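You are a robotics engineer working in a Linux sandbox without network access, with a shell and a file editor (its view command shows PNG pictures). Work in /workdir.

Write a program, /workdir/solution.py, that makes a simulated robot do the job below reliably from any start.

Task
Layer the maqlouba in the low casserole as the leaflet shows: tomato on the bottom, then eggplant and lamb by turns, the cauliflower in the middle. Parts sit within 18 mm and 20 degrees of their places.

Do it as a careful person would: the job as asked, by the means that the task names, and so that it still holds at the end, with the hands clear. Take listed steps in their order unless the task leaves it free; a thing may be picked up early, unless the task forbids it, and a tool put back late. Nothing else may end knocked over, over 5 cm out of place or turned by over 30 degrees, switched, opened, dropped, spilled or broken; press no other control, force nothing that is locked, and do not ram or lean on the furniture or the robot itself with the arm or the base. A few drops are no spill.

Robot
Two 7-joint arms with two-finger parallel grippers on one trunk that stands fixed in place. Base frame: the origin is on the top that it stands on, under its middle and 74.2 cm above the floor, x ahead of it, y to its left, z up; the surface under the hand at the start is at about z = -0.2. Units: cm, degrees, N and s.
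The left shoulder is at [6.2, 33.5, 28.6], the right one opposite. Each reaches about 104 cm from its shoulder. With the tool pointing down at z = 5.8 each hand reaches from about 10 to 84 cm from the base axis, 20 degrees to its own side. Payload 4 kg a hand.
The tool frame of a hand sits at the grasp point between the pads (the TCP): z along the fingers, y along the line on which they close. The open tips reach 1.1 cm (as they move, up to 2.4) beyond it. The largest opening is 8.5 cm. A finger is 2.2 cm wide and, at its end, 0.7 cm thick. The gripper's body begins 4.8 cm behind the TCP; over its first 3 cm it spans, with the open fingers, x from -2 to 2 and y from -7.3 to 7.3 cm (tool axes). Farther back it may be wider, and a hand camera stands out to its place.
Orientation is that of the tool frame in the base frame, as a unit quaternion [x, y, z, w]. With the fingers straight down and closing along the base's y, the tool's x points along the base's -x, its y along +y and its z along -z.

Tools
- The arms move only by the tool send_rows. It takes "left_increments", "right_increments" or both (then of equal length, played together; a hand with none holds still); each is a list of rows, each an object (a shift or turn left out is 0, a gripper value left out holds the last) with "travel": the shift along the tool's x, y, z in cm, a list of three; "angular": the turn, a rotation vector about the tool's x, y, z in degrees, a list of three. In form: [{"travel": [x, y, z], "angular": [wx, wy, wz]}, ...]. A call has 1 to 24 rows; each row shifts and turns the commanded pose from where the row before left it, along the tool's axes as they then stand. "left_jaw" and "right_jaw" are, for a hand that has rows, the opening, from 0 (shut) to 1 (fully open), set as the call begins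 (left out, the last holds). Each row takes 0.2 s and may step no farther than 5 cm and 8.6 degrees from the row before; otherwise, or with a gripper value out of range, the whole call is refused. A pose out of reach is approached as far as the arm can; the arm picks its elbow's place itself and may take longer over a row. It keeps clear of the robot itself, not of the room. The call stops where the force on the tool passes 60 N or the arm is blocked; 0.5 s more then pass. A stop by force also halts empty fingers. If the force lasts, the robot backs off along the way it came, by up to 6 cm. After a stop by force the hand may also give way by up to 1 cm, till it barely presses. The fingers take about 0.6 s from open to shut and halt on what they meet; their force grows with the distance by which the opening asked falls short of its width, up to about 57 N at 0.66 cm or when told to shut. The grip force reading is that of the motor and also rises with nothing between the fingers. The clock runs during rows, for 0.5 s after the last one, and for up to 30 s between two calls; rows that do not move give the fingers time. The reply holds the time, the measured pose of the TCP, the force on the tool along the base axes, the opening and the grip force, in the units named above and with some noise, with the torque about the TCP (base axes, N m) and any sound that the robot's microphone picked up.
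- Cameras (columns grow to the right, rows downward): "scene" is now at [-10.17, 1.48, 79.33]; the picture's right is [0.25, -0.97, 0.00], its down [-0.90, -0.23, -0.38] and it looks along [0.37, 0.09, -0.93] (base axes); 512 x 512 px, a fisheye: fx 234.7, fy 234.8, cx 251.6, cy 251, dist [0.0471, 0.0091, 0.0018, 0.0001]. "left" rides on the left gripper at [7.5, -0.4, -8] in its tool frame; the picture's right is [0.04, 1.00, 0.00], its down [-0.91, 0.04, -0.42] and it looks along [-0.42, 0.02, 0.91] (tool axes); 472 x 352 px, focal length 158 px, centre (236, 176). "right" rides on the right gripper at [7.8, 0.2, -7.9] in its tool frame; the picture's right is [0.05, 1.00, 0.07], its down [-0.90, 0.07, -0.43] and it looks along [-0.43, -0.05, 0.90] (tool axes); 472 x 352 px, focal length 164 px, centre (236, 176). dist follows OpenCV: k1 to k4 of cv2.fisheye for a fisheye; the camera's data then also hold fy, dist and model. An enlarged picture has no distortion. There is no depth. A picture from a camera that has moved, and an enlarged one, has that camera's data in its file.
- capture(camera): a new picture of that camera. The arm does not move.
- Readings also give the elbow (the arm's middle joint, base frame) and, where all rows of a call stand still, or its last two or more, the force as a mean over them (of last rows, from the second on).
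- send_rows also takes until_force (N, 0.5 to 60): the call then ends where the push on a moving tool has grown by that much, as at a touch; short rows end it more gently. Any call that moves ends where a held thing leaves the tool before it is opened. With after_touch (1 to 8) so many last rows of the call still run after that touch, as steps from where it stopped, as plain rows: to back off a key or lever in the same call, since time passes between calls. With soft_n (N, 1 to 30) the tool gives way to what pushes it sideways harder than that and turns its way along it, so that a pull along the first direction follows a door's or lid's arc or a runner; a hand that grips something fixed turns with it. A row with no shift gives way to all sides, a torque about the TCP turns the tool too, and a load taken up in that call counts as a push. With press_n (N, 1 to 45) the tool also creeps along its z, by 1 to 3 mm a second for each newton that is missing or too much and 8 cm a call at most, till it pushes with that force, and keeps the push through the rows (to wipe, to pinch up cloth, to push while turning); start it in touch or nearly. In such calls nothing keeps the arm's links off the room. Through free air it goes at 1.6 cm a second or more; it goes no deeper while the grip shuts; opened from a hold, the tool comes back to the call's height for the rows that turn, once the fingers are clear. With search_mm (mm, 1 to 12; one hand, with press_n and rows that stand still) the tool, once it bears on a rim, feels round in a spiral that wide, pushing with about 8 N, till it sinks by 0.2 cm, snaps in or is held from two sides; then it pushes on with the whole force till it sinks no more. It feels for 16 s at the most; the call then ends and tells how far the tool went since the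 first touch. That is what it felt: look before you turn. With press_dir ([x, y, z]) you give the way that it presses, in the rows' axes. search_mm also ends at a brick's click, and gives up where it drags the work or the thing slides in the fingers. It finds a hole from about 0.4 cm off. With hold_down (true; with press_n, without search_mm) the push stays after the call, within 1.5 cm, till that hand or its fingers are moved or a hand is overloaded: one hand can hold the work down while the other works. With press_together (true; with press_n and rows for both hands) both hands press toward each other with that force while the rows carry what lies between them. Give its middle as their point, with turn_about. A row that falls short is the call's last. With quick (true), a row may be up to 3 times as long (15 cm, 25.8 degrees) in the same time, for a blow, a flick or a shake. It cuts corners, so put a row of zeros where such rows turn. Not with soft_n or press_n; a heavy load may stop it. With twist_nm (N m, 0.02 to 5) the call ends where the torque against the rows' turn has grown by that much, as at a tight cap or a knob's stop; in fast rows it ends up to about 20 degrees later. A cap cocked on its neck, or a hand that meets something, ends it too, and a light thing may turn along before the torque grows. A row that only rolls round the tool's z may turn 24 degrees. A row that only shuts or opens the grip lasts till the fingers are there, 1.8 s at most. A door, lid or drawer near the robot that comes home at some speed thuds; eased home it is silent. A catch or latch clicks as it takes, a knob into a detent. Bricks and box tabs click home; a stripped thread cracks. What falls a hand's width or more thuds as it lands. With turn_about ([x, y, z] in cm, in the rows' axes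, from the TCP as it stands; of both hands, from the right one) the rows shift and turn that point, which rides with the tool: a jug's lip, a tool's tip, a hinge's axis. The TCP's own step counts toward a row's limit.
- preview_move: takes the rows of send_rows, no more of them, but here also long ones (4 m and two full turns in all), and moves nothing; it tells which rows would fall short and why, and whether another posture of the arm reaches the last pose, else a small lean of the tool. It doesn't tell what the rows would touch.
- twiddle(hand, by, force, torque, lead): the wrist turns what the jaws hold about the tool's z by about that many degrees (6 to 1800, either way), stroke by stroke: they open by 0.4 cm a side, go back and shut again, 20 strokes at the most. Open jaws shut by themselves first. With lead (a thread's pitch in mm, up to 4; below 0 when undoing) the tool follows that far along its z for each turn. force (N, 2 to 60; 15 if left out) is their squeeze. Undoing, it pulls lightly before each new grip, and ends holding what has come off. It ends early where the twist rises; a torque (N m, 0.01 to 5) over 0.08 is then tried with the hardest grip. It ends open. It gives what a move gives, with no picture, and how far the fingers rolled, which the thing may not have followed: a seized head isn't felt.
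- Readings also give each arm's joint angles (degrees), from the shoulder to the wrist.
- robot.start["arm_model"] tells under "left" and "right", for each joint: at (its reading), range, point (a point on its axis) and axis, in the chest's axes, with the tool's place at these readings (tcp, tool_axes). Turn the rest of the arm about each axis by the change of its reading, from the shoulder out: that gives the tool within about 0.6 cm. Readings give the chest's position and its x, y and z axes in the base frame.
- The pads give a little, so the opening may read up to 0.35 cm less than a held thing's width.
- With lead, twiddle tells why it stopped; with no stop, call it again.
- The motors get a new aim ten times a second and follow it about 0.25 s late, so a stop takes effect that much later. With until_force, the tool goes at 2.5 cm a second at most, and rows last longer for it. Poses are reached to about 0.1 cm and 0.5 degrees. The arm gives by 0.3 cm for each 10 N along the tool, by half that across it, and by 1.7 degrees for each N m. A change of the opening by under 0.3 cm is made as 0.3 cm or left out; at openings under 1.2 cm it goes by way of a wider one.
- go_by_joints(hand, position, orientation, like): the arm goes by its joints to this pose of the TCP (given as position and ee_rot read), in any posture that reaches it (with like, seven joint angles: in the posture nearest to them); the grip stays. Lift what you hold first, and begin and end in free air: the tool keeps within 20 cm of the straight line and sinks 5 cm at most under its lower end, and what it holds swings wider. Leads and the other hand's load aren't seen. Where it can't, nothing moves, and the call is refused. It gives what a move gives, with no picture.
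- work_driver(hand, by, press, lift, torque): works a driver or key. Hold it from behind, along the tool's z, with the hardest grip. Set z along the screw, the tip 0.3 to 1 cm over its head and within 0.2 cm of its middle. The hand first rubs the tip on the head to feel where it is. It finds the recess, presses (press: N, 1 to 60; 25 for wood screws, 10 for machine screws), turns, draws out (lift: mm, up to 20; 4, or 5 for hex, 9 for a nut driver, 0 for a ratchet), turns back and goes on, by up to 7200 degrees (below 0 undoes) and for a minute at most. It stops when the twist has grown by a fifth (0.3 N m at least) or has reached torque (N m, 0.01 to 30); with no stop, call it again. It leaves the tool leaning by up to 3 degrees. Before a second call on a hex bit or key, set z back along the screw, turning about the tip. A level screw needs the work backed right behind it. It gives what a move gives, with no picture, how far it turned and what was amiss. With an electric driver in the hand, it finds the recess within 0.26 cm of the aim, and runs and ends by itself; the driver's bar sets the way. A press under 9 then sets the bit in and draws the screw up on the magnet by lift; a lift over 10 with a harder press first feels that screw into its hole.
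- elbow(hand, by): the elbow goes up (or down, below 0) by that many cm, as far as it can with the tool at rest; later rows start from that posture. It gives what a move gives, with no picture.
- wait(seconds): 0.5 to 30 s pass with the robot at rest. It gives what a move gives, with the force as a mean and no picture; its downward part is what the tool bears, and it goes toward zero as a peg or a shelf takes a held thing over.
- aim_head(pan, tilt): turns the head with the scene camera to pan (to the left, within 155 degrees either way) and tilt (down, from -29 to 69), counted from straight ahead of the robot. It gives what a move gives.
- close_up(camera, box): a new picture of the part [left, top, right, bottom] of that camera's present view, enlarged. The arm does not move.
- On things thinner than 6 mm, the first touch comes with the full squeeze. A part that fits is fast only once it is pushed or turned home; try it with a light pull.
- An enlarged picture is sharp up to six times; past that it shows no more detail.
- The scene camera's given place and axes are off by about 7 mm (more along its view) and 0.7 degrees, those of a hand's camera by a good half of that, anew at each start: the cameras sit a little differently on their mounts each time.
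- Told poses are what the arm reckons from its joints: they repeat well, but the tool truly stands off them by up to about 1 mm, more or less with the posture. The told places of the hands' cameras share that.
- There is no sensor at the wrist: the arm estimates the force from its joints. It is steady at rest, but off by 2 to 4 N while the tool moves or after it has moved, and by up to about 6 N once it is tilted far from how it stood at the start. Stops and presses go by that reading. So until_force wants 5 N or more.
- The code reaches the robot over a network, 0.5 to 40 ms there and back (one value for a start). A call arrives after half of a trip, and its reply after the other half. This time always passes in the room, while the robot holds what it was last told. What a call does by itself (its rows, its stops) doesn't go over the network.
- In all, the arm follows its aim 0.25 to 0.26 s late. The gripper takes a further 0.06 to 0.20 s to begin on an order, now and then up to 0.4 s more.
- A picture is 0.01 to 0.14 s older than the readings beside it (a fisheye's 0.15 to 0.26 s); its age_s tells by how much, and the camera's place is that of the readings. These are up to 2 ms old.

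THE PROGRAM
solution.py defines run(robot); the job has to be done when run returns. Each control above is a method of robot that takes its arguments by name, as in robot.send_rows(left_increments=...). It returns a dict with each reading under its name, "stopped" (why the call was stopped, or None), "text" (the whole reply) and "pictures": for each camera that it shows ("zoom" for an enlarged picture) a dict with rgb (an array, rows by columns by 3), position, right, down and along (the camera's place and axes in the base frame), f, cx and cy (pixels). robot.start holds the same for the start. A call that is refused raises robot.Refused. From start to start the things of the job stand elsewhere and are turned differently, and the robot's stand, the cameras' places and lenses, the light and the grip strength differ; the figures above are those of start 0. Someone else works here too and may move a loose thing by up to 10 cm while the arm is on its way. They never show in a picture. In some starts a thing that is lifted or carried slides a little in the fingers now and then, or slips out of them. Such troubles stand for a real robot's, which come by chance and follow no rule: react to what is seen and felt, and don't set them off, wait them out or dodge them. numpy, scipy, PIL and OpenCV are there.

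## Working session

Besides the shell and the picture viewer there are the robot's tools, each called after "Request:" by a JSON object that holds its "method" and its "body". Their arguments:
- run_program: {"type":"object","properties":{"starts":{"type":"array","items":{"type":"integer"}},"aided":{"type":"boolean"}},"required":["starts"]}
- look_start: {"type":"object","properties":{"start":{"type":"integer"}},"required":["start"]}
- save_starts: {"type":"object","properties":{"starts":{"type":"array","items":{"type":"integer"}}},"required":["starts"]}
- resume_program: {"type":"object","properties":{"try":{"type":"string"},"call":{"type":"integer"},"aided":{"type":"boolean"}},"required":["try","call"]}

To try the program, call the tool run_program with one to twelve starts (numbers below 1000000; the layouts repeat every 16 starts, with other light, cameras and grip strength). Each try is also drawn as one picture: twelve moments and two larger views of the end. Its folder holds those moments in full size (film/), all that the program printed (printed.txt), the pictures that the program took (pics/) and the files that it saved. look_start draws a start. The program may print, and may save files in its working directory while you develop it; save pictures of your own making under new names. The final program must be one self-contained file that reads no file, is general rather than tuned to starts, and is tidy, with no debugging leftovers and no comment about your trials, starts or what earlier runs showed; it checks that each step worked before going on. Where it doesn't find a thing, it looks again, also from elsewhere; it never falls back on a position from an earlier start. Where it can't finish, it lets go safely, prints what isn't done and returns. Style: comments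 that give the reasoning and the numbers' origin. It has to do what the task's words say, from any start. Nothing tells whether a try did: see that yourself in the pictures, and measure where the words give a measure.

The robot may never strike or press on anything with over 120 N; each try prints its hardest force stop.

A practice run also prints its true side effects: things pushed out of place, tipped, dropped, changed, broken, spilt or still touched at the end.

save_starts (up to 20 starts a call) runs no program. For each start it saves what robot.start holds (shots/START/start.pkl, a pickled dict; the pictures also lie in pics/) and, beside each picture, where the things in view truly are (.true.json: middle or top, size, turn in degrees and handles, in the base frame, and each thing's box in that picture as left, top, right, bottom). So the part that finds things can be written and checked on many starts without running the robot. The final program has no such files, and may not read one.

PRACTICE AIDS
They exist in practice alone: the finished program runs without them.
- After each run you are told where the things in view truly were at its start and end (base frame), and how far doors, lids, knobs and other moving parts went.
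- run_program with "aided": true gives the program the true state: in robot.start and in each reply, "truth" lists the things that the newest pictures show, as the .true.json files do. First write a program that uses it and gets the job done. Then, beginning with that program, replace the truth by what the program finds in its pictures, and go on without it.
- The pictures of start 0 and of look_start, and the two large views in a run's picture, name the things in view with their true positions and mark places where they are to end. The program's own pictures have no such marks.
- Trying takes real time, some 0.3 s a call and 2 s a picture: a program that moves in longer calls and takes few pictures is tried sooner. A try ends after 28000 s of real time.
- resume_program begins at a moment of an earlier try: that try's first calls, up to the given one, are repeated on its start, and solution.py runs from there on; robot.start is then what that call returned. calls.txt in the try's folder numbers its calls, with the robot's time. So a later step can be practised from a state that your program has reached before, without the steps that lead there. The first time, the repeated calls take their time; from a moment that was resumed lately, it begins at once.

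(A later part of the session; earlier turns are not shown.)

```bash
cd /workdir; cat src/g_job.py
```

```text
# --------------------------------------------------------------------------------------------
# The job
# --------------------------------------------------------------------------------------------
class Job:
    def __init__(self, robot):
        self.robot = robot
        self.arms = [Arm(robot, side) for side in ('left', 'right')]
        self.world = None
        self.busy = None        # the arm that worked last
        self.empty = []         # points at which a close look found nothing
        self.dropped = set()    # the kinds of which a piece has slipped from the fingers
        self.prepared = False
        self.searches = self.setbacks = self.slips = 0      # since a piece last came to its place

    # ---- moving --------------------------------------------------------------------------

    def rise(self, arm):
        height = self.world.travel_height(arm)
        if arm.position[2] < height - 1.5:
            arm.go_to(under_open_sky(arm.position))
            arm.go_to(at_height(arm.position, height))

    def travel(self, arm, position, axes):
        """Joints 1 and 3 may wind against each other, toward their stops, when the upper arm
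        passes the vertical. They are wound back before going on, with the wrist 28 cm out."""
        if abs(arm.read('joint angles')[2]) > 75:
            direction = np.clip(arm.polar()[1], -40, 40)
            poses = arm.from_polar(np.column_stack(
                grid(28, direction + around(60, 15), 24, 0, 0, 0)))
            cost = (self.world.cost(arm, *poses, FULL_OPENING, passing=True)
                    + norm(poses[0] - arm.position) / 100)
            for pose in cheapest(*poses, cost, 1):
                with suppress(NoPath, self.robot.Refused):
                    self.fly(arm, *pose)
                    arm.unwind()
        self.fly(arm, position, axes)

    def fly(self, arm, position, axes):
        """Go to a pose over the things on the table; empty fingers open on the way. Farther to
        the side than ever before, the hand goes slowly and feels for a wall."""
        world = self.world
        self.rise(arm)
        try:
            poses = world.route(arm, position, axes)
            known = world.known_part(arm, poses)
            opening = FULL_OPENING if arm.held is None else None
            arm.go(poses[:known], opening)
            arm.go(poses[known:], opening, until_force=2 * TOUCH_FORCE)
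            world.note_visit(arm)
        except Setback:
            world.failed.append((arm, position, axes))
            raise
        finally:
            arm.raise_elbow()

    def rest(self, arm, point):
        """Take an arm out of the way of work at a point and at the casserole."""
        for position, axes in self.world.resting_poses(arm, point):
            with suppress(NoPath):
                if norm(position - arm.position) > 1:
                    self.travel(arm, position, axes)
                return
        raise NoPath(f"the {arm.side} arm can't get out of the way")

    def use(self, arm, point):
        try:
            self.rest(self.world.other(arm), point)
        except NoPath:
            self.rest(arm, point)
            self.rest(self.world.other(arm), point)
        self.busy = arm
        return arm

    def bother(self, arm, point):
        """The effort of bringing something from a point, more for each failure there."""
        failures = sum(each is arm and level_distance(position, point) < 8
                       for each, position, _ in self.world.failed)
        return effort(arm, point) + effort(arm, self.world.pot.rim) / 2 + 0.6 * failures

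    def arm_for(self, point):
        return self.use(min(self.arms, key=lambda arm: self.bother(arm, point)
                            - 0.3 * (arm is self.busy)), point)

    def fold(self, arm):
        """Draw a hand in and up, where it hides little and looks down on the arm's own foot. It
        comes straight in before it swings, since a wall may be near."""
        distance, direction = arm.polar()[:2]
        arm.go(arm.curve([arm.polar(), [min(distance, 36), direction, 33, 0, 0, 0]]))
        arm.raise_elbow()
        arm.go(arm.curve([arm.polar(), [18, direction, 47, 0, 0, 0], [18, 0, 47, 0, 0, 0]]))

    # ---- looking -------------------------------------------------------------------------

    def overlook(self):
        """Fold the arms; return the casserole and the leaflet as the head sees them, and enlarged
        views of the table with their middles."""
        for arm in self.arms:
            self.fold(arm)
        for pan, tilt in ((-10, 60), (25, 50), (-45, 50)):
            self.robot.aim_head(pan=pan, tilt=tilt)
            scene = View.of(self.robot.capture(camera='scene')['pictures']['scene'])
            # The search covers what both arms reach, on the top that the robot stands on.
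            pot, seen = find_rim(scene, Pot(np.array([40, 0, POT_DEPTH]), 0.97, 0), 40, 0.12)
            leaflet, read = find_leaflet(scene, pot)
            if min(seen, read) > 0.35:
                break
        else:
            raise Setback("the casserole and the leaflet aren't seen")
        tiles = []
        for back, left in product((-19, 17), (-40, 0, 40)):
            middle = at_height(pot.rim, 0) + turn_about(UP, leaflet.backward) @ [back, left, 0]
            reply = self.robot.close_up(camera='scene', box=scene.box_round(circle(middle, 25)))
            tiles.append((View.of(reply['pictures']['zoom']), middle))
        # The hands see what the mast and the arms' columns hide from the head.
        hidden = [(arm, np.array([13, np.sign(arm.shoulder[1]) * out, 0]))
                  for arm in self.arms for out in (12, 52)]
        return pot, leaflet, tiles, [(arm.view(circle(at, 22)), at) for arm, at in hidden]

    def take_stock(self, seen_pot, leaflet, head_tiles, hand_tiles):
        """Find the food in the views from `overlook`."""
        world = self.world
        # The head camera's error shows at the casserole, unless that has been moved since.
        error = world.pot.rim - seen_pot.rim
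        error *= norm(error) < 4
        world.leaflet = replace(leaflet, foot=leaflet.foot + error)
        world.outside, self.empty = [], []
        for view, middle in head_tiles:
            self.note_spots(replace(view, position=view.position + error), middle, 25)
        for view, middle in hand_tiles:
            self.note_spots(view, middle, 22)

    def note_spots(self, view, middle, span):
        """Add what a view shows outside the casserole to the known pieces."""
        world = self.world
        spots = [piece for piece in
                 spot(view, at_height(middle, world.pot.table + 2), span, world.pot.scale)
                 if world.sight_clearance(piece.centre, view.position) > -1.5
                 and world.pot.distance(piece.centre) > 0
                 and world.leaflet.distance(piece.centre) > 0
                 and world.leaflet.local(piece.centre)[0] < LEAFLET_DEPTH
                 and piece.centre[0] > -6       # the table ends behind the robot's feet
                 and all(level_distance(piece.centre, point) > 2 for point in self.empty)]
        for piece in spots:
            if piece.score > SURE_SPOT:
                world.note_free(piece.centre)
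        world.outside = distinct(world.outside + spots)
        world.clearings = [point for point in world.clearings if all(
            level_distance(piece.centre, point) > 6 for piece in spots if piece.score > SURE_SPOT)]
        return spots

    def look(self, arm, point, earlier=(), height=19.0):
        """A view down on a point from another side than the earlier ones."""
        for pose in self.world.viewpoints(arm, point, height, [view.position for view in earlier]):
            try:
                self.travel(arm, *pose)
            except NoPath:
                continue
            return arm.view(circle(point, 0.55 * height))
        self.world.failed.append((arm, point, np.zeros((3, 3))))
        raise Setback("the hand can't look at a place")

    def measure(self, views, point):
        """Fit the pieces round a point outside the casserole; return the one at it, or None."""
        world, gauge = self.world, Gauge(views, point)
        spots = [piece for view in views for piece in self.note_spots(view, point, 11)]
        found = []
        for piece in distinct(spots):
            same = [each.centre for each in spots if same_spot(each.centre, piece.centre)]
            if len(same) > 1 and level_distance(piece.centre, point) < 8:
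                found.append(gauge.identify(replace(piece, centre=np.mean(same, axis=0))))
        found = distinct(filter(None, found))
        settled = np.array([point, *(piece.centre for piece in found)])
        world.outside = found + [piece for piece in world.outside
                                 if not same_spot(piece.centre, settled).any()]
        for piece in found:
            if same_spot(piece.centre, point):
                piece.ledge = gauge.ledge(piece, world.pot.table + BOARD_THICKNESS)
                return piece
        return None

    def inspect(self, arm, guess):
        """Look closely at a piece outside the casserole. If it isn't there, look over the
        surroundings for it and return None."""
        point = at_height(guess.centre, self.world.pot.table + 2)
        views = [self.look(arm, point)]
        views.append(self.look(arm, point, views))
        piece = self.measure(views, point)
        missed = piece is None and guess.score > SURE_SPOT
        # Two views may also mislead about a piece that seems tipped or may have tumbled.
        if missed or piece and (piece.tilt > 45 or piece.kind in self.dropped):
            with suppress(Setback):
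                for _ in range(2):
                    views.append(self.look(arm, point, views))
            piece = self.measure(views, point)
        if piece is None:
            self.empty.append(point)
            if missed:
                self.note_spots(self.look(arm, point, height=34), point, 20)
        return piece

    def review(self, arm):
        """Measure all that should be in the casserole."""
        world = self.world
        middle = world.pot.floor + 2 * UP
        views = [self.look(arm, middle, height=22)]
        for _ in range(2):
            views.append(self.look(arm, middle, views, height=22))
            found, missing = recognise(world.inside, views, world.pot)
            places = [place for _, place in world.pot.places()]
            if not missing and all(any(in_place(piece, place) for place in places)
                                   for piece in found):
                break
            if len(views) == 2 and self.locate_pot(arm):
                return
        world.inside = found
        if missing:
            self.note_spots(self.look(arm, middle, height=40), middle, 25)

    def locate_pot(self, arm):
        """Measure the casserole anew; return whether it has moved. What is in it went along."""
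        world, old = self.world, self.world.pot
        self.travel(arm, *world.over_pot(arm, 0, (0, 0, 26)))
        new, _ = fit_rim([arm.view()], old, height_doubt=0.001, camera_doubt=0.001)
        if norm(new.rim - old.rim) < 0.3 and abs(new.far_handle - old.far_handle) < 2.5:
            return False
        world.pot = replace(new, scale=old.scale)
        axes = turn_about(UP, new.far_handle - old.far_handle)
        world.inside = [piece.moved(new.rim - axes @ old.rim, axes) for piece in world.inside]
        return True

    def calibrate(self, arm):
        """Find the error of a hand camera's mounting, and with it the casserole. Views with the
        hand turned, shifted and lowered give all but the height; a touch of the floor adds that."""
        world = self.world
        views = []
        for roll, rim in ((0, (0, 0, 28)), (-90, (3, 0, 19)), (0, (3, 12, 19)), (90, (3, 0, 19)),
                          (0, (3, -12, 19)), (0, (5, 0, 14))):
            with suppress(NoPath):
                self.travel(arm, *world.over_pot(arm, roll, rim))
                views.append(arm.told_view(circle(world.pot.rim, 17)))
        if len(views) < 3:
            raise Setback("the hand can't look at the casserole from enough sides")
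        world.pot, _ = fit_rim(views, world.pot, height_doubt=1.0, camera_doubt=0.4)
        floor, axes = world.pot.floor, arm.axes
        self.travel(arm, at_height(floor, world.travel_height(arm) + 1), axes)
        arm.go(arm.line(floor + (tip_reach(2.0) + 1.8) * UP), opening=2.0)
        if not arm.feel_way_to(arm.position - 3.5 * UP):
            raise Setback("the casserole's floor isn't felt")
        position, axes = arm.measured_pose()
        felt = position[2] - np.abs(axes[2]) @ [PAD_HALF_WIDTH, 0, tip_reach(arm.opening)]
        world.pot, arm.camera_error = fit_rim(
            views, replace(world.pot, rim=world.pot.rim + (felt - floor[2]) * UP),
            height_doubt=0.02, camera_doubt=0.4)

    def search(self):
        """Look for missing food: by turns from the head, and with the hands all over the table."""
        world = self.world
        self.searches += 1
        if self.searches % 2:
            for arm in self.arms:
                self.rest(arm, world.pot.rim)
            self.take_stock(*self.overlook())
            return
        for left, back in product((-42, -14, 14, 42), (-25, -5, 15)):
            point = world.pot.floor + turn_about(UP, world.leaflet.backward) @ [back, left, 0]
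            if world.frame_distance(point) > 3:
                with suppress(Setback):
                    self.note_spots(self.look(self.arm_for(point), point, height=34), point, 20)

    # ---- handling ------------------------------------------------------------------------

    def pick(self, arm, piece):
        world = self.world
        grasp = plan_grasp(world, arm, piece)
        if grasp is None:
            world.failed.append((arm, piece.centre, np.zeros((3, 3))))
            raise Setback(f'no grasp of the {piece.kind} has room')
        near, entry = grasp.near, under_open_sky(grasp.near)
        self.travel(arm, at_height(entry, max(near[2], world.travel_height(arm))), grasp.axes)
        try:
            arm.go(arm.line(entry), grasp.opening)
            arm.go_to(near)
            gauge = Gauge([arm.view(circle(piece.centre, 6))], piece.centre)
            seen = gauge.refine(piece, (1, 1, 0.01), FIRM)
            if norm(seen.centre - piece.centre) > 0.5 or seen.score < 0.8 * FITS[piece.kind]:
                raise Setback(f"the {piece.kind} isn't where it was")
            if arm.feel_way_to(grasp.position) > 0.6:
                raise Setback(f'a finger met something beside the {piece.kind}')
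            # One slip may be chance; after more the pads are taken to be slick.
            if not arm.grip(grasp.width, GIVES[piece.kind],
                            GRIP_FORCES[piece.kind] + 0.4 * np.clip(self.slips - 1, 0, 3)):
                raise Setback(f"the fingers don't feel the {piece.kind}")
        except Setback:
            world.failed.append((arm, grasp.position, grasp.axes))
            piece.measured = False
            arm.set_jaws(grasp.opening)
            arm.follow(arm.line(near))
            raise
        arm.held = grasp.held.moved((grasp.position - arm.position) @ arm.axes, np.eye(3))
        arm.held_width = grasp.width if piece.kind in SLICE_PROFILES else arm.opening + 0.1
        if piece in world.inside:
            world.inside.remove(piece)
        else:
            world.outside.remove(piece)
            if piece.tilt < 5 and (piece.ledge is None or norm(piece.ledge) > 2.5):
                world.clearings.append(piece.centre - piece.reach(-UP) * UP)
        arm.go(arm.line(near, step=1.0))

    def check_grip(self, arm):
        """See how the piece sits in the fingers, which it may have slid in or slipped out of."""
        world, held = self.world, arm.held
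        where = held.moved(arm.position, arm.axes)
        view = arm.view(circle(where.centre, 4.5))
        view = replace(view, position=(view.position - arm.position) @ arm.axes,
                       axes=arm.axes.T @ view.axes)
        seen = find_in_hand(view, held, arm.opening / arm.held_width)
        # The pads' edges alone give an outline some support, and a tomato may press very lightly.
        if seen.score > FITS[held.kind] + 0.03 or arm.feels_piece():
            arm.held = seen if convincing(seen) else held
            return
        arm.held = None
        self.slips += 1
        self.dropped |= {held.kind} - set(SLICE_PROFILES)       # slices have no wrong side
        arm.set_jaws(FULL_OPENING if arm.position[2] > world.pot.rim[2] else arm.held_width + 0.6)
        fallen = replace(where, centre=at_height(where.centre, world.pot.table + 2),
                         axes=np.eye(3), measured=False, score=1.0, fallen=True)
        (world.inside if world.pot.holds(fallen.centre) else world.outside).append(fallen)
        raise Setback(f"the {held.kind} isn't in the fingers")

    def lay_down(self, arm):
        world = self.world
        height = world.travel_height(arm)
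        self.rise(arm)
        for _ in range(4):
            self.check_grip(arm)
            release = plan_release(world, arm, arm.held, arm.held_width)
            if release.position is None:
                raise Setback(f'there is no room to lay the {arm.held.kind} down')
            above = at_height(release.position, height)
            if norm(above - arm.position) > 2 or norm(turn_vector(arm.axes.T @ release.axes)) > 20:
                self.travel(arm, above, release.axes)
            elif (not world.pot.holds(above) or stands_still(arm.view(), world.pot)
                  or not self.locate_pot(arm)):
                break
        else:
            raise Setback(f'the {arm.held.kind} or the casserole keeps moving')
        arm.go(arm.line(above, release.axes))
        arm.go(arm.line(release.position + 3 * UP))
        if arm.feel_way_to(release.position) > max(0.7, arm.held.size[2] / 3):
            world.failed.append((arm, release.position, release.axes))
            raise Setback(f'the {arm.held.kind} met something on its way down')
        laid = replace(arm.held.moved(arm.position, arm.axes), measured=False, score=1.0,
                       fallen=False)
        arm.set_jaws(arm.held_width + 0.6)
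        arm.held = None
        (world.inside if world.pot.holds(laid.centre) else world.outside).append(laid)
        arm.go(arm.line(above, step=1.5))

    # ---- the order of things -------------------------------------------------------------

    def prepare(self):
        pot, leaflet, *tiles = self.overlook()
        self.world = World(self.arms, replace(pot, far_handle=leaflet.backward), leaflet)
        self.take_stock(pot, leaflet, *tiles)       # roughly, to learn where the table is free
        for arm in self.arms:
            self.calibrate(self.use(arm, pot.rim))
        self.take_stock(pot, leaflet, *tiles)
        self.prepared = True

    def likeliest(self, kind):
        """The piece outside that is surest to be of a kind and easiest to bring, or None."""
        def rank(piece):
            doubt = 0 if piece.kind == kind else 2 + min(unlikeness(kind, piece.tone), 9) / 3
            return (doubt + 4 * (not piece.measured and piece.score < SURE_SPOT) - piece.score
                    + min(self.bother(arm, piece.centre) for arm in self.arms))

        def possible(piece):
            if piece.measured:
                return piece.kind == kind
            # Each search in vain admits fainter spots. Glare makes slices look like the floret.
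            return (piece.score > SURE_SPOT - 0.03 * (1 + self.searches)
                    and self.world.depth_in_free(piece.centre) > -10
                    and (piece.kind in (kind, 'cauliflower')
                         or unlikeness(kind, piece.tone) < UNLIKE - 1 + self.searches))

        return min(filter(possible, self.world.outside), key=rank, default=None)

    def step(self):
        """Do the next thing; return whether the job is done."""
        world = self.world
        holding = [arm for arm in self.arms if arm.held is not None]
        if not self.prepared:
            self.prepare()
        elif holding:
            self.lay_down(holding[0])
        elif not all(piece.measured for piece in world.inside):
            self.review(self.use(self.busy, world.pot.rim) if self.setbacks < 2
                        else self.arm_for(world.pot.rim))
        elif stray := in_the_way(world):
            self.pick(self.arm_for(stray.centre), stray)
        elif places := next_places(world):
            guess = self.likeliest(places[0].kind)
            if guess is None:
                # It may also have fallen into the casserole unseen.
                world.inside.append(replace(places[0], measured=False, fallen=True))
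                self.search()
                raise Setback(f'no more {places[0].kind} was in sight')
            arm = self.arm_for(guess.centre)
            piece = self.inspect(arm, guess)
            if piece is not None and piece.kind == places[0].kind:
                self.pick(arm, piece)
        else:
            return True
        return False

    def work(self):
        """Step on until the job is done or many steps have brought it no further."""
        fewest, idle = np.inf, 0
        while idle < 40 and self.setbacks < 14:
            try:
                if self.step():
                    return
            except Setback as setback:
                print(f'Trying again: {setback}.')
                self.setbacks += 1
            idle += 1
            if self.prepared and len(open_places(self.world)) < fewest:
                fewest = len(open_places(self.world))
                idle = self.searches = self.setbacks = self.slips = 0

    def wind_up(self):
        """Put down what is still held, take the hands away and tell what isn't done."""
        if self.world is None:
            print('Not done: nothing has been laid.')
            return
        for arm in self.arms:
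            with suppress(Setback, self.robot.Refused):
                if arm.held is not None:
                    arm.feel_way_to(at_height(arm.position, self.world.pot.table))
                    arm.set_jaws(arm.held_width + 0.6)
                    arm.held = None
                self.rest(arm, self.world.pot.rim)
        for step, place in open_places(self.world):
            print(f'Not done: step {step + 2} of the leaflet lacks a piece of {place.kind}.')


def run(robot):
    job = Job(robot)
    try:
        job.work()
    except robot.Refused as refusal:
        print(f'Stopping: {refusal}')
    job.wind_up()
```

```bash
cd /workdir; cat src/f_plan.py; cat dev/x_dropjob.py
```

```text
# --------------------------------------------------------------------------------------------
# Planning: what is to be moved next, how to grip it and how to lay it down
# --------------------------------------------------------------------------------------------
# About three times each kind's weight, and far under the 7 N that dent soft food.
GRIP_FORCES = {'tomato': 1.0, 'eggplant': 1.0, 'lamb': 1.5, 'cauliflower': 1.2}
# How far each kind yields to the jaws under one to two newtons.
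GIVES = {'tomato': 0.3, 'eggplant': 0.13, 'lamb': 0.13, 'cauliflower': 0.13}
LIFT = 4.0          # the last stretch to a piece, and the first away with it
DETOUR = 5.0        # the cost of putting a piece down outside to grip it anew


@dataclass
class Grasp:
    cost: float
    position: np.ndarray
    axes: np.ndarray
    near: np.ndarray        # the position from which the fingers go down beside the piece
    width: float
    opening: float
    held: Piece             # the piece in the tool frame


@dataclass
class Release:
    cost: float
    position: np.ndarray
    axes: np.ndarray


def in_place(piece, place):
    """The task allows 1.8 cm and 20 degrees; the rest of that is left for errors of measurement.
    Slices are alike on both faces, and only the lamb has a length."""
    turned = np.abs(wrap(angle_between(piece.axes.T, place.axes.T), 180))
    tilt = turned[2] if piece.kind in SLICE_PROFILES else piece.tilt
    return (piece.kind == place.kind and not piece.fallen and tilt < 15
            and norm(piece.centre - place.centre) < 1.3
            and (piece.kind != 'lamb' or turned[0] < 15))


def lies_on(upper, lower):
    return (upper.centre[2] > lower.centre[2] + 0.4
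            and level_distance(upper.centre, lower.centre) < (upper.size[1] + lower.size[1]) / 2)


def open_places(world):
    return [(step, place) for step, place in world.pot.places()
            if not any(in_place(piece, place) for piece in world.inside)]


def next_places(world):
    """The open places of the leaflet's first unfinished step."""
    places = open_places(world)
    return [place for step, place in places if step == places[0][0]]


def in_the_way(world):
    """The topmost piece in the casserole that is out of place or lies on one that is, or None."""
    strays = [piece for piece in world.inside
              if not any(in_place(piece, place) for _, place in world.pot.places())]
    return max((piece for piece in world.inside
                if any(piece is stray or lies_on(piece, stray) for stray in strays)),
               key=lambda piece: piece.centre[2], default=None)


def detours(world, arm, held, source):
    """The ways to put a piece down on a clearing: how it would lie, its spins and their costs.

    One regrip turns a piece by at most a quarter, and less from a cramped spot, so it may have
    to rest on another face first. It has to do so where the hand can lean far to both sides.
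    """
    spins = np.arange(0, 360, 30)
    spin, lean = grid(spins, (-40, 25))     # the wrist allows more with the camera underneath
    axes = turn_about(UP, spin + 90) @ FINGERS_DOWN @ turn_about(CLOSING, lean)
    clearings = []
    for point in world.clearings:
        cost = world.cost(arm, point + 2.2 * UP - 1.1 * axes[..., 2], axes, 6.5, target=source)
        either_way_round = cost.reshape(2, -1, 2).sum(axis=2).min(axis=0, initial=20)
        clearings.append((point, 3 * effort(arm, point), np.tile(either_way_round, 2)))
    clearings.sort(key=lambda each: each[1] + each[2].min())
    rests = {'lamb': LAMB_RESTS, 'cauliflower': ((0, 0, 0), (135, 0, 0))}
    for tip, (point, awkward, cramped) in product(rests.get(held.kind, ((0, 0, 0),)),
                                                  clearings[:4]):
        lying = replace(held, axes=turn(tip))
        cramped = any(tip) * np.roll(cramped, 3 if tip[1] else 0)       # jaws along the hinge
        yield (replace(lying, centre=point + lying.reach(-UP) * UP), spins,
               DETOUR * (1 + (norm(tip) / 60) ** 2) + awkward + cramped)


def plan_release(world, arm, held, width, source=None, limit=BLOCKED):
    """The cheapest pose at which to let go of a piece, if one costs less than `limit`: over one
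    of the next places, or else over a clearing. `source` is where the piece lies now, if it
    hasn't been taken yet."""
    spins = np.arange(0, 360, 180 if held.kind == 'lamb' else 15)
    targets = [(place, spins, 0 * spins) for place in next_places(world)
               if place.kind == held.kind and not held.fallen]
    if limit > DETOUR:
        targets += detours(world, arm, held, source)
    best = Release(limit, None, None)
    for target, spins, detour in targets:
        if detour.min() >= best.cost:
            continue
        # A piece may be let go a little tilted or off its place if that gives the hand room; over
        # a clearing, a little high. The floret has to be righted in one go, which takes more of
        # both: it falls on its cut face from tilts of up to 48 degrees.
        leeway, offsets = 20, around(0.6, 0.3)[:, None] * target.axes[:, 1]
        if detour.any():
            leeway, highest = (40, 3.0) if held.kind == 'cauliflower' else (20, 1.2)
            offsets = np.linspace(0 * UP, highest * UP, 4)
        which, slack, offset = grid(range(len(spins)), around(leeway, 10.0), range(len(offsets)))
        axes = (turn_about(UP, spins[which]) @ target.axes @ held.axes.T
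                @ turn_about(CLOSING, slack))
        # The piece ends on the surface, unless the pads would touch that first.
        down = -axes[:, 2]
        pads = tip_reach(width) * down[:, 2] + np.abs(down[:, :2]) @ [PAD_HALF_WIDTH, width / 2]
        height = (target.centre[2] - target.reach(-UP)
                  + np.maximum(down @ held.centre + held.reach(down), pads + 0.1))
        position = at_height(target.centre - axes @ held.centre, height) + offsets[offset]
        cost = (detour[which] + leeway / 7 * (slack / leeway) ** 2 + (1 - down[:, 2])
                + (norm(offsets[offset]) / 0.6) ** 1.5
                + world.cost(arm, position, axes, width + 0.6, held, source)
                + world.strain(arm, at_height(position, world.travel_height(arm)), axes) / 2
                + world.distrust(arm, position, axes))
        if source is None:      # of nearly equal poses, the nearest
            cost += (level_distance(position, arm.position) / 60
                     + norm(turn_vector(arm.axes.T @ axes)) / 300)
        i = np.argmin(cost)
        if cost[i] < best.cost:
            best = Release(cost[i], position[i], axes[i])
    return best


def grasps(world, arm, piece, skew):
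    """For each way of holding a piece, the grasp with most room. Where the direction of the jaws
    matters, `skew` turns them from the best one; 45 is the farthest."""
    standing = np.argmax(np.abs(piece.axes[2])) if piece.kind == 'lamb' else 2
    upward = piece.axes[:, standing] * np.sign(piece.axes[2, standing])
    height = piece.size[standing]
    # `ways` are the lines on which the jaws may close, with the piece's width along them; `gaps`
    # say how high over its underside the pads end, with the cost of holding it less deeply.
    if piece.kind == 'lamb':
        sides = (turn_about(upward, skew) @ piece.axes).T
        widths = np.maximum(piece.size, piece.reach(sides) + piece.reach(-sides))
        ways = [(sign * sides[[i]], widths[i])
                for i in range(3) if i != standing for sign in (1, -1)]
        upward = UP if standing != 2 and angle_between(upward, UP) < 14 else upward
        gaps = ((0.7, 0), (1.6, 1.3))
    elif piece.kind == 'cauliflower' and piece.tilt > 90:
        # It is righted about the line on which the jaws close, as the hand leans farthest so.
        hinge = heading(bearing(np.cross(UP, upward)) + 2 * skew)
        ways, upward = [(sign * hinge[None], piece.size[0]) for sign in (1, -1)], UP
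        gaps = ((0.7, 0), (1.3, 1.3))
    else:
        ways = [] if skew else [(heading(np.arange(0.0, 360, 10)) @ piece.axes.T, piece.size[0])]
        gaps = ((0.45 if piece.kind == 'cauliflower' else 0.2, 0),)
    # Which face is up can't be told well on a chunk that leans steeply, so it counts as fallen
    # until it has been put down on a clearing.
    taken = replace(piece, fallen=piece.kind == 'lamb' and angle_between(upward, UP) > 25)
    for (closing, width), (gap, shallow), tilt in product(ways, gaps, around(52.5, 7.5)):
        across = unit(np.cross(upward, closing))
        closing = np.cross(across, upward)
        axes = (np.stack([across, closing, np.cross(across, closing)], axis=-1)
                @ turn([0, tilt, 0]))
        # A tilted pad stands on a corner. Its cross-section at the height of the grip is centred
        # on the piece.
        rise, slope = max(height / 2 - gap, 0.6), np.radians(abs(tilt) + 1e-6)
        middle = min(rise / np.tan(2 * slope),
                     PAD_HALF_WIDTH / np.cos(slope) - rise * np.tan(slope))
        side = 1 if tilt >= 0 else -1
        position = (piece.centre + (gap - height / 2) * upward
                    + side * (PAD_HALF_WIDTH * axes[..., 0] - middle * across)
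                    - tip_reach(width - 0.15) * axes[..., 2])
        near = position + LIFT * unit(UP - closing[:, 2:] * closing)
        above = at_height(under_open_sky(near), world.travel_height(arm))
        common = (shallow + (tilt / 30) ** 2 + 6 * closing[:, 2] ** 2
                  + world.cost(arm, above, axes, width + 1.8, target=piece) / 2
                  + world.distrust(arm, position, axes))
        options = []
        for opening, narrow in ((width + 1.8, 0), (width + 0.9, 0.6)):
            cost = common + narrow + np.maximum(
                *(world.cost(arm, each, axes, opening, target=piece) for each in (near, position)))
            if piece.ledge is not None and gap < BOARD_THICKNESS:
                finger = np.abs(unit(piece.ledge) @ axes)[:, :2] @ [1.5, opening / 2 + 1.3]
                cost += np.clip(finger + 0.3 - norm(piece.ledge), 0, 1) * 3
            i = np.argmin(cost)
            options.append(Grasp(cost[i], position[i], axes[i], near[i], width, opening,
                                 taken.moved(-position[i] @ axes[i], axes[i].T)))
        yield min(options, key=lambda grasp: grasp.cost)


def plan_grasp(world, arm, piece):
    """The grasp for which taking the piece and laying it down cost least together, or None."""
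    best, least = None, BLOCKED
    for skew in (0, 15, -15, 30, -30, 45):
        awry = np.sqrt(abs(skew))       # such a grip may turn the piece, so it is a late resort
        if awry >= least:
            break
        for grasp in sorted(grasps(world, arm, piece, skew), key=lambda each: each.cost):
            if awry + grasp.cost >= least:
                break
            release = plan_release(world, arm, grasp.held, grasp.width, piece,
                                   least - awry - grasp.cost)
            if release.position is not None:
                best, least = grasp, awry + grasp.cost + release.cost
    return best


def effort(arm, point):
    """Roughly how awkward a point is for an arm; it works best some 42 cm from its own foot and
    over 30 cm from that of the other arm."""
    own, other = level_distance(point, arm.shoulder * [[1, 1, 1], [1, -1, 1]])
    return ((own - 42) / 25) ** 2 + (max(30 - other, 0) / 12) ** 2



# practice only: let go of some pieces on their way, to exercise the recovery
_follow = Arm.follow
_todo = ['eggplant', 'lamb', 'cauliflower']
def _dropping(arm, poses, opening=None, **k):
    if arm.held is not None and arm.held.kind in _todo and len(poses) > 8 and 'fly' in [x.name for x in traceback.extract_stack()]:
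        _todo.remove(arm.held.kind)
        n = int(np.random.default_rng(int(abs(arm.position[0]) * 1000)).uniform(0.25, 0.75) * len(poses))
        print('DROP', arm.held.kind, poses[n][0])
        return _follow(arm, poses[:n]) or _follow(arm, poses[n:], arm.held_width + 0.5)
    return _follow(arm, poses, opening, **k)
Arm.follow = _dropping
```

```bash
cd /workdir; cat /tmp/drop2.txt | tail -40; cat /tmp/bash_jobs.1000/b879178b4fb4/stderr | tail; ps aux | grep python | head -5
```

```text
to 64 / 64 [ 0 62  1  1] 1 s
ti 64 / 64 [ 0 64] 1 s
co 61 / 64 [ 0 29  8 13  9  0  0  2  0  3] 11 s
   9 caul out [ 12. -20.] t158 gaps[ 4.4 31.8  9.3] n11: r:None r:None l:None l:None r:None
   12 caul out [16. 34.] t158 gaps[21.2 32.   5.1] n12: l:3+38>t165 l:0+52>t135 l:1+52>t135 l:0+53>t135 l:1+54>t135 r:5+16>t39 r:0+1>t0
   13 caul out [44. -7.] t0 gaps[ 2.7  6.8 37.8] n10: r:None l:None l:None r:None r:None
   25 caul out [ 11. -24.] t158 gaps[ 4.6 32.   5.5] n11: r:None r:None r:None r:None l:None
   53 caul out [36. 11.] t158 gaps[ 3.5 17.3 31. ] n11: l:0+31>t135 l:0+40>t135 l:0+53>t135 l:0+53>t135 l:0+54>t143 r:6+24>t30 r:0+0>t0
lo 62 / 64 [ 0 21 35  6  0  0  0  0  0  2] 15 s
   13 lamb out [ 18. -19.] t90 gaps[ 2.5 29.9 14. ] n10: r:None l:None l:None r:None r:None
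   52 lamb out [6. 5.] t0 gaps[16.2 38.5  3.2] n11: r:None l:None l:None r:None r:None
li 64 / 64 [ 0 20 37  7] 12 s
289 old 277 new 279
0 1 043_start108 67 old lamb [47.9 20.4  0.8] t0 s0.36 new eggp [48.1 20.   2.5] t47 s0.78 T ('eggp', [48.1, 20.0, 2.4], 48)
0 1 043_start108 82 old lamb [47.7 19.9  3.8] t0 s0.37 new eggp [48.1 20.   2.5] t47 s0.79 T ('eggp', [48.1, 20.0, 2.4], 48)
0 0 043_start109 76 old lamb [11.5 -5.5  0.7] t87 s0.46 new lamb [11.5 -5.5  0.7] t87 s0.46 T ('lamb', [11.3, -5.6, 0.7], 0)
0 0 043_start109 114 old caul [ 48.3 -10.2   1.2] t0 s0.59 new caul [ 48.3 -10.2   1.2] t0 s0.59 T ('caul', [48.3, -10.1, 0.5], 158)
0 0 043_start109 120 old caul [41.7  9.5  2.3] t0 s0.42 new caul [41.7  9.5  2.3] t0 s0.42 T ('caul', [41.9, 9.5, 2.0], 142)
0 0 043_start111 125 old lamb [50.9 11.   0.1] t167 s0.32 new caul [50.5 10.4  2.1] t0 s0.37 T ('caul', [50.6, 10.8, 1.7], 96)
0 0 043_start111 131 old lamb [50.7 10.5  1.4] t87 s0.34 new caul [50.5 10.4  2.1] t0 s0.38 T ('caul', [50.6, 10.8, 1.7], 96)
0 0 043_start111 146 old lamb [50.8 10.7  1.2] t81 s0.35 new caul [50.6 10.7  1.6] t0 s0.37 T ('caul', [50.6, 10.8, 1.7], 96)
0 0 043_start111 156 old lamb [50.7 10.8  0.8] t80 s0.31 new caul [50.5 11.   1.3] t0 s0.34 T ('caul', [50.6, 10.8, 1.7], 96)
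0 0 043_start112 122 old lamb [31.1  9.1  1.6] t85 s0.32 new caul [31.2  8.6  2. ] t0 s0.29 T ('caul', [31.1, 8.7, 1.5], 124)
0 0 043_start112 132 old caul [31.2  8.4  2.2] t0 s0.36 new caul [31.2  8.4  2.2] t0 s0.36 T ('caul', [31.1, 8.7, 1.5], 124)
0 0 043_start112 135 old caul [31.2  8.4  2.4] t0 s0.41 new caul [31.2  8.4  2.4] t0 s0.41 T ('caul', [31.1, 8.7, 1.5], 124)
agent    12389  0.0  0.0   4320  2652 ?        S    15:29   0:00 grep python
```

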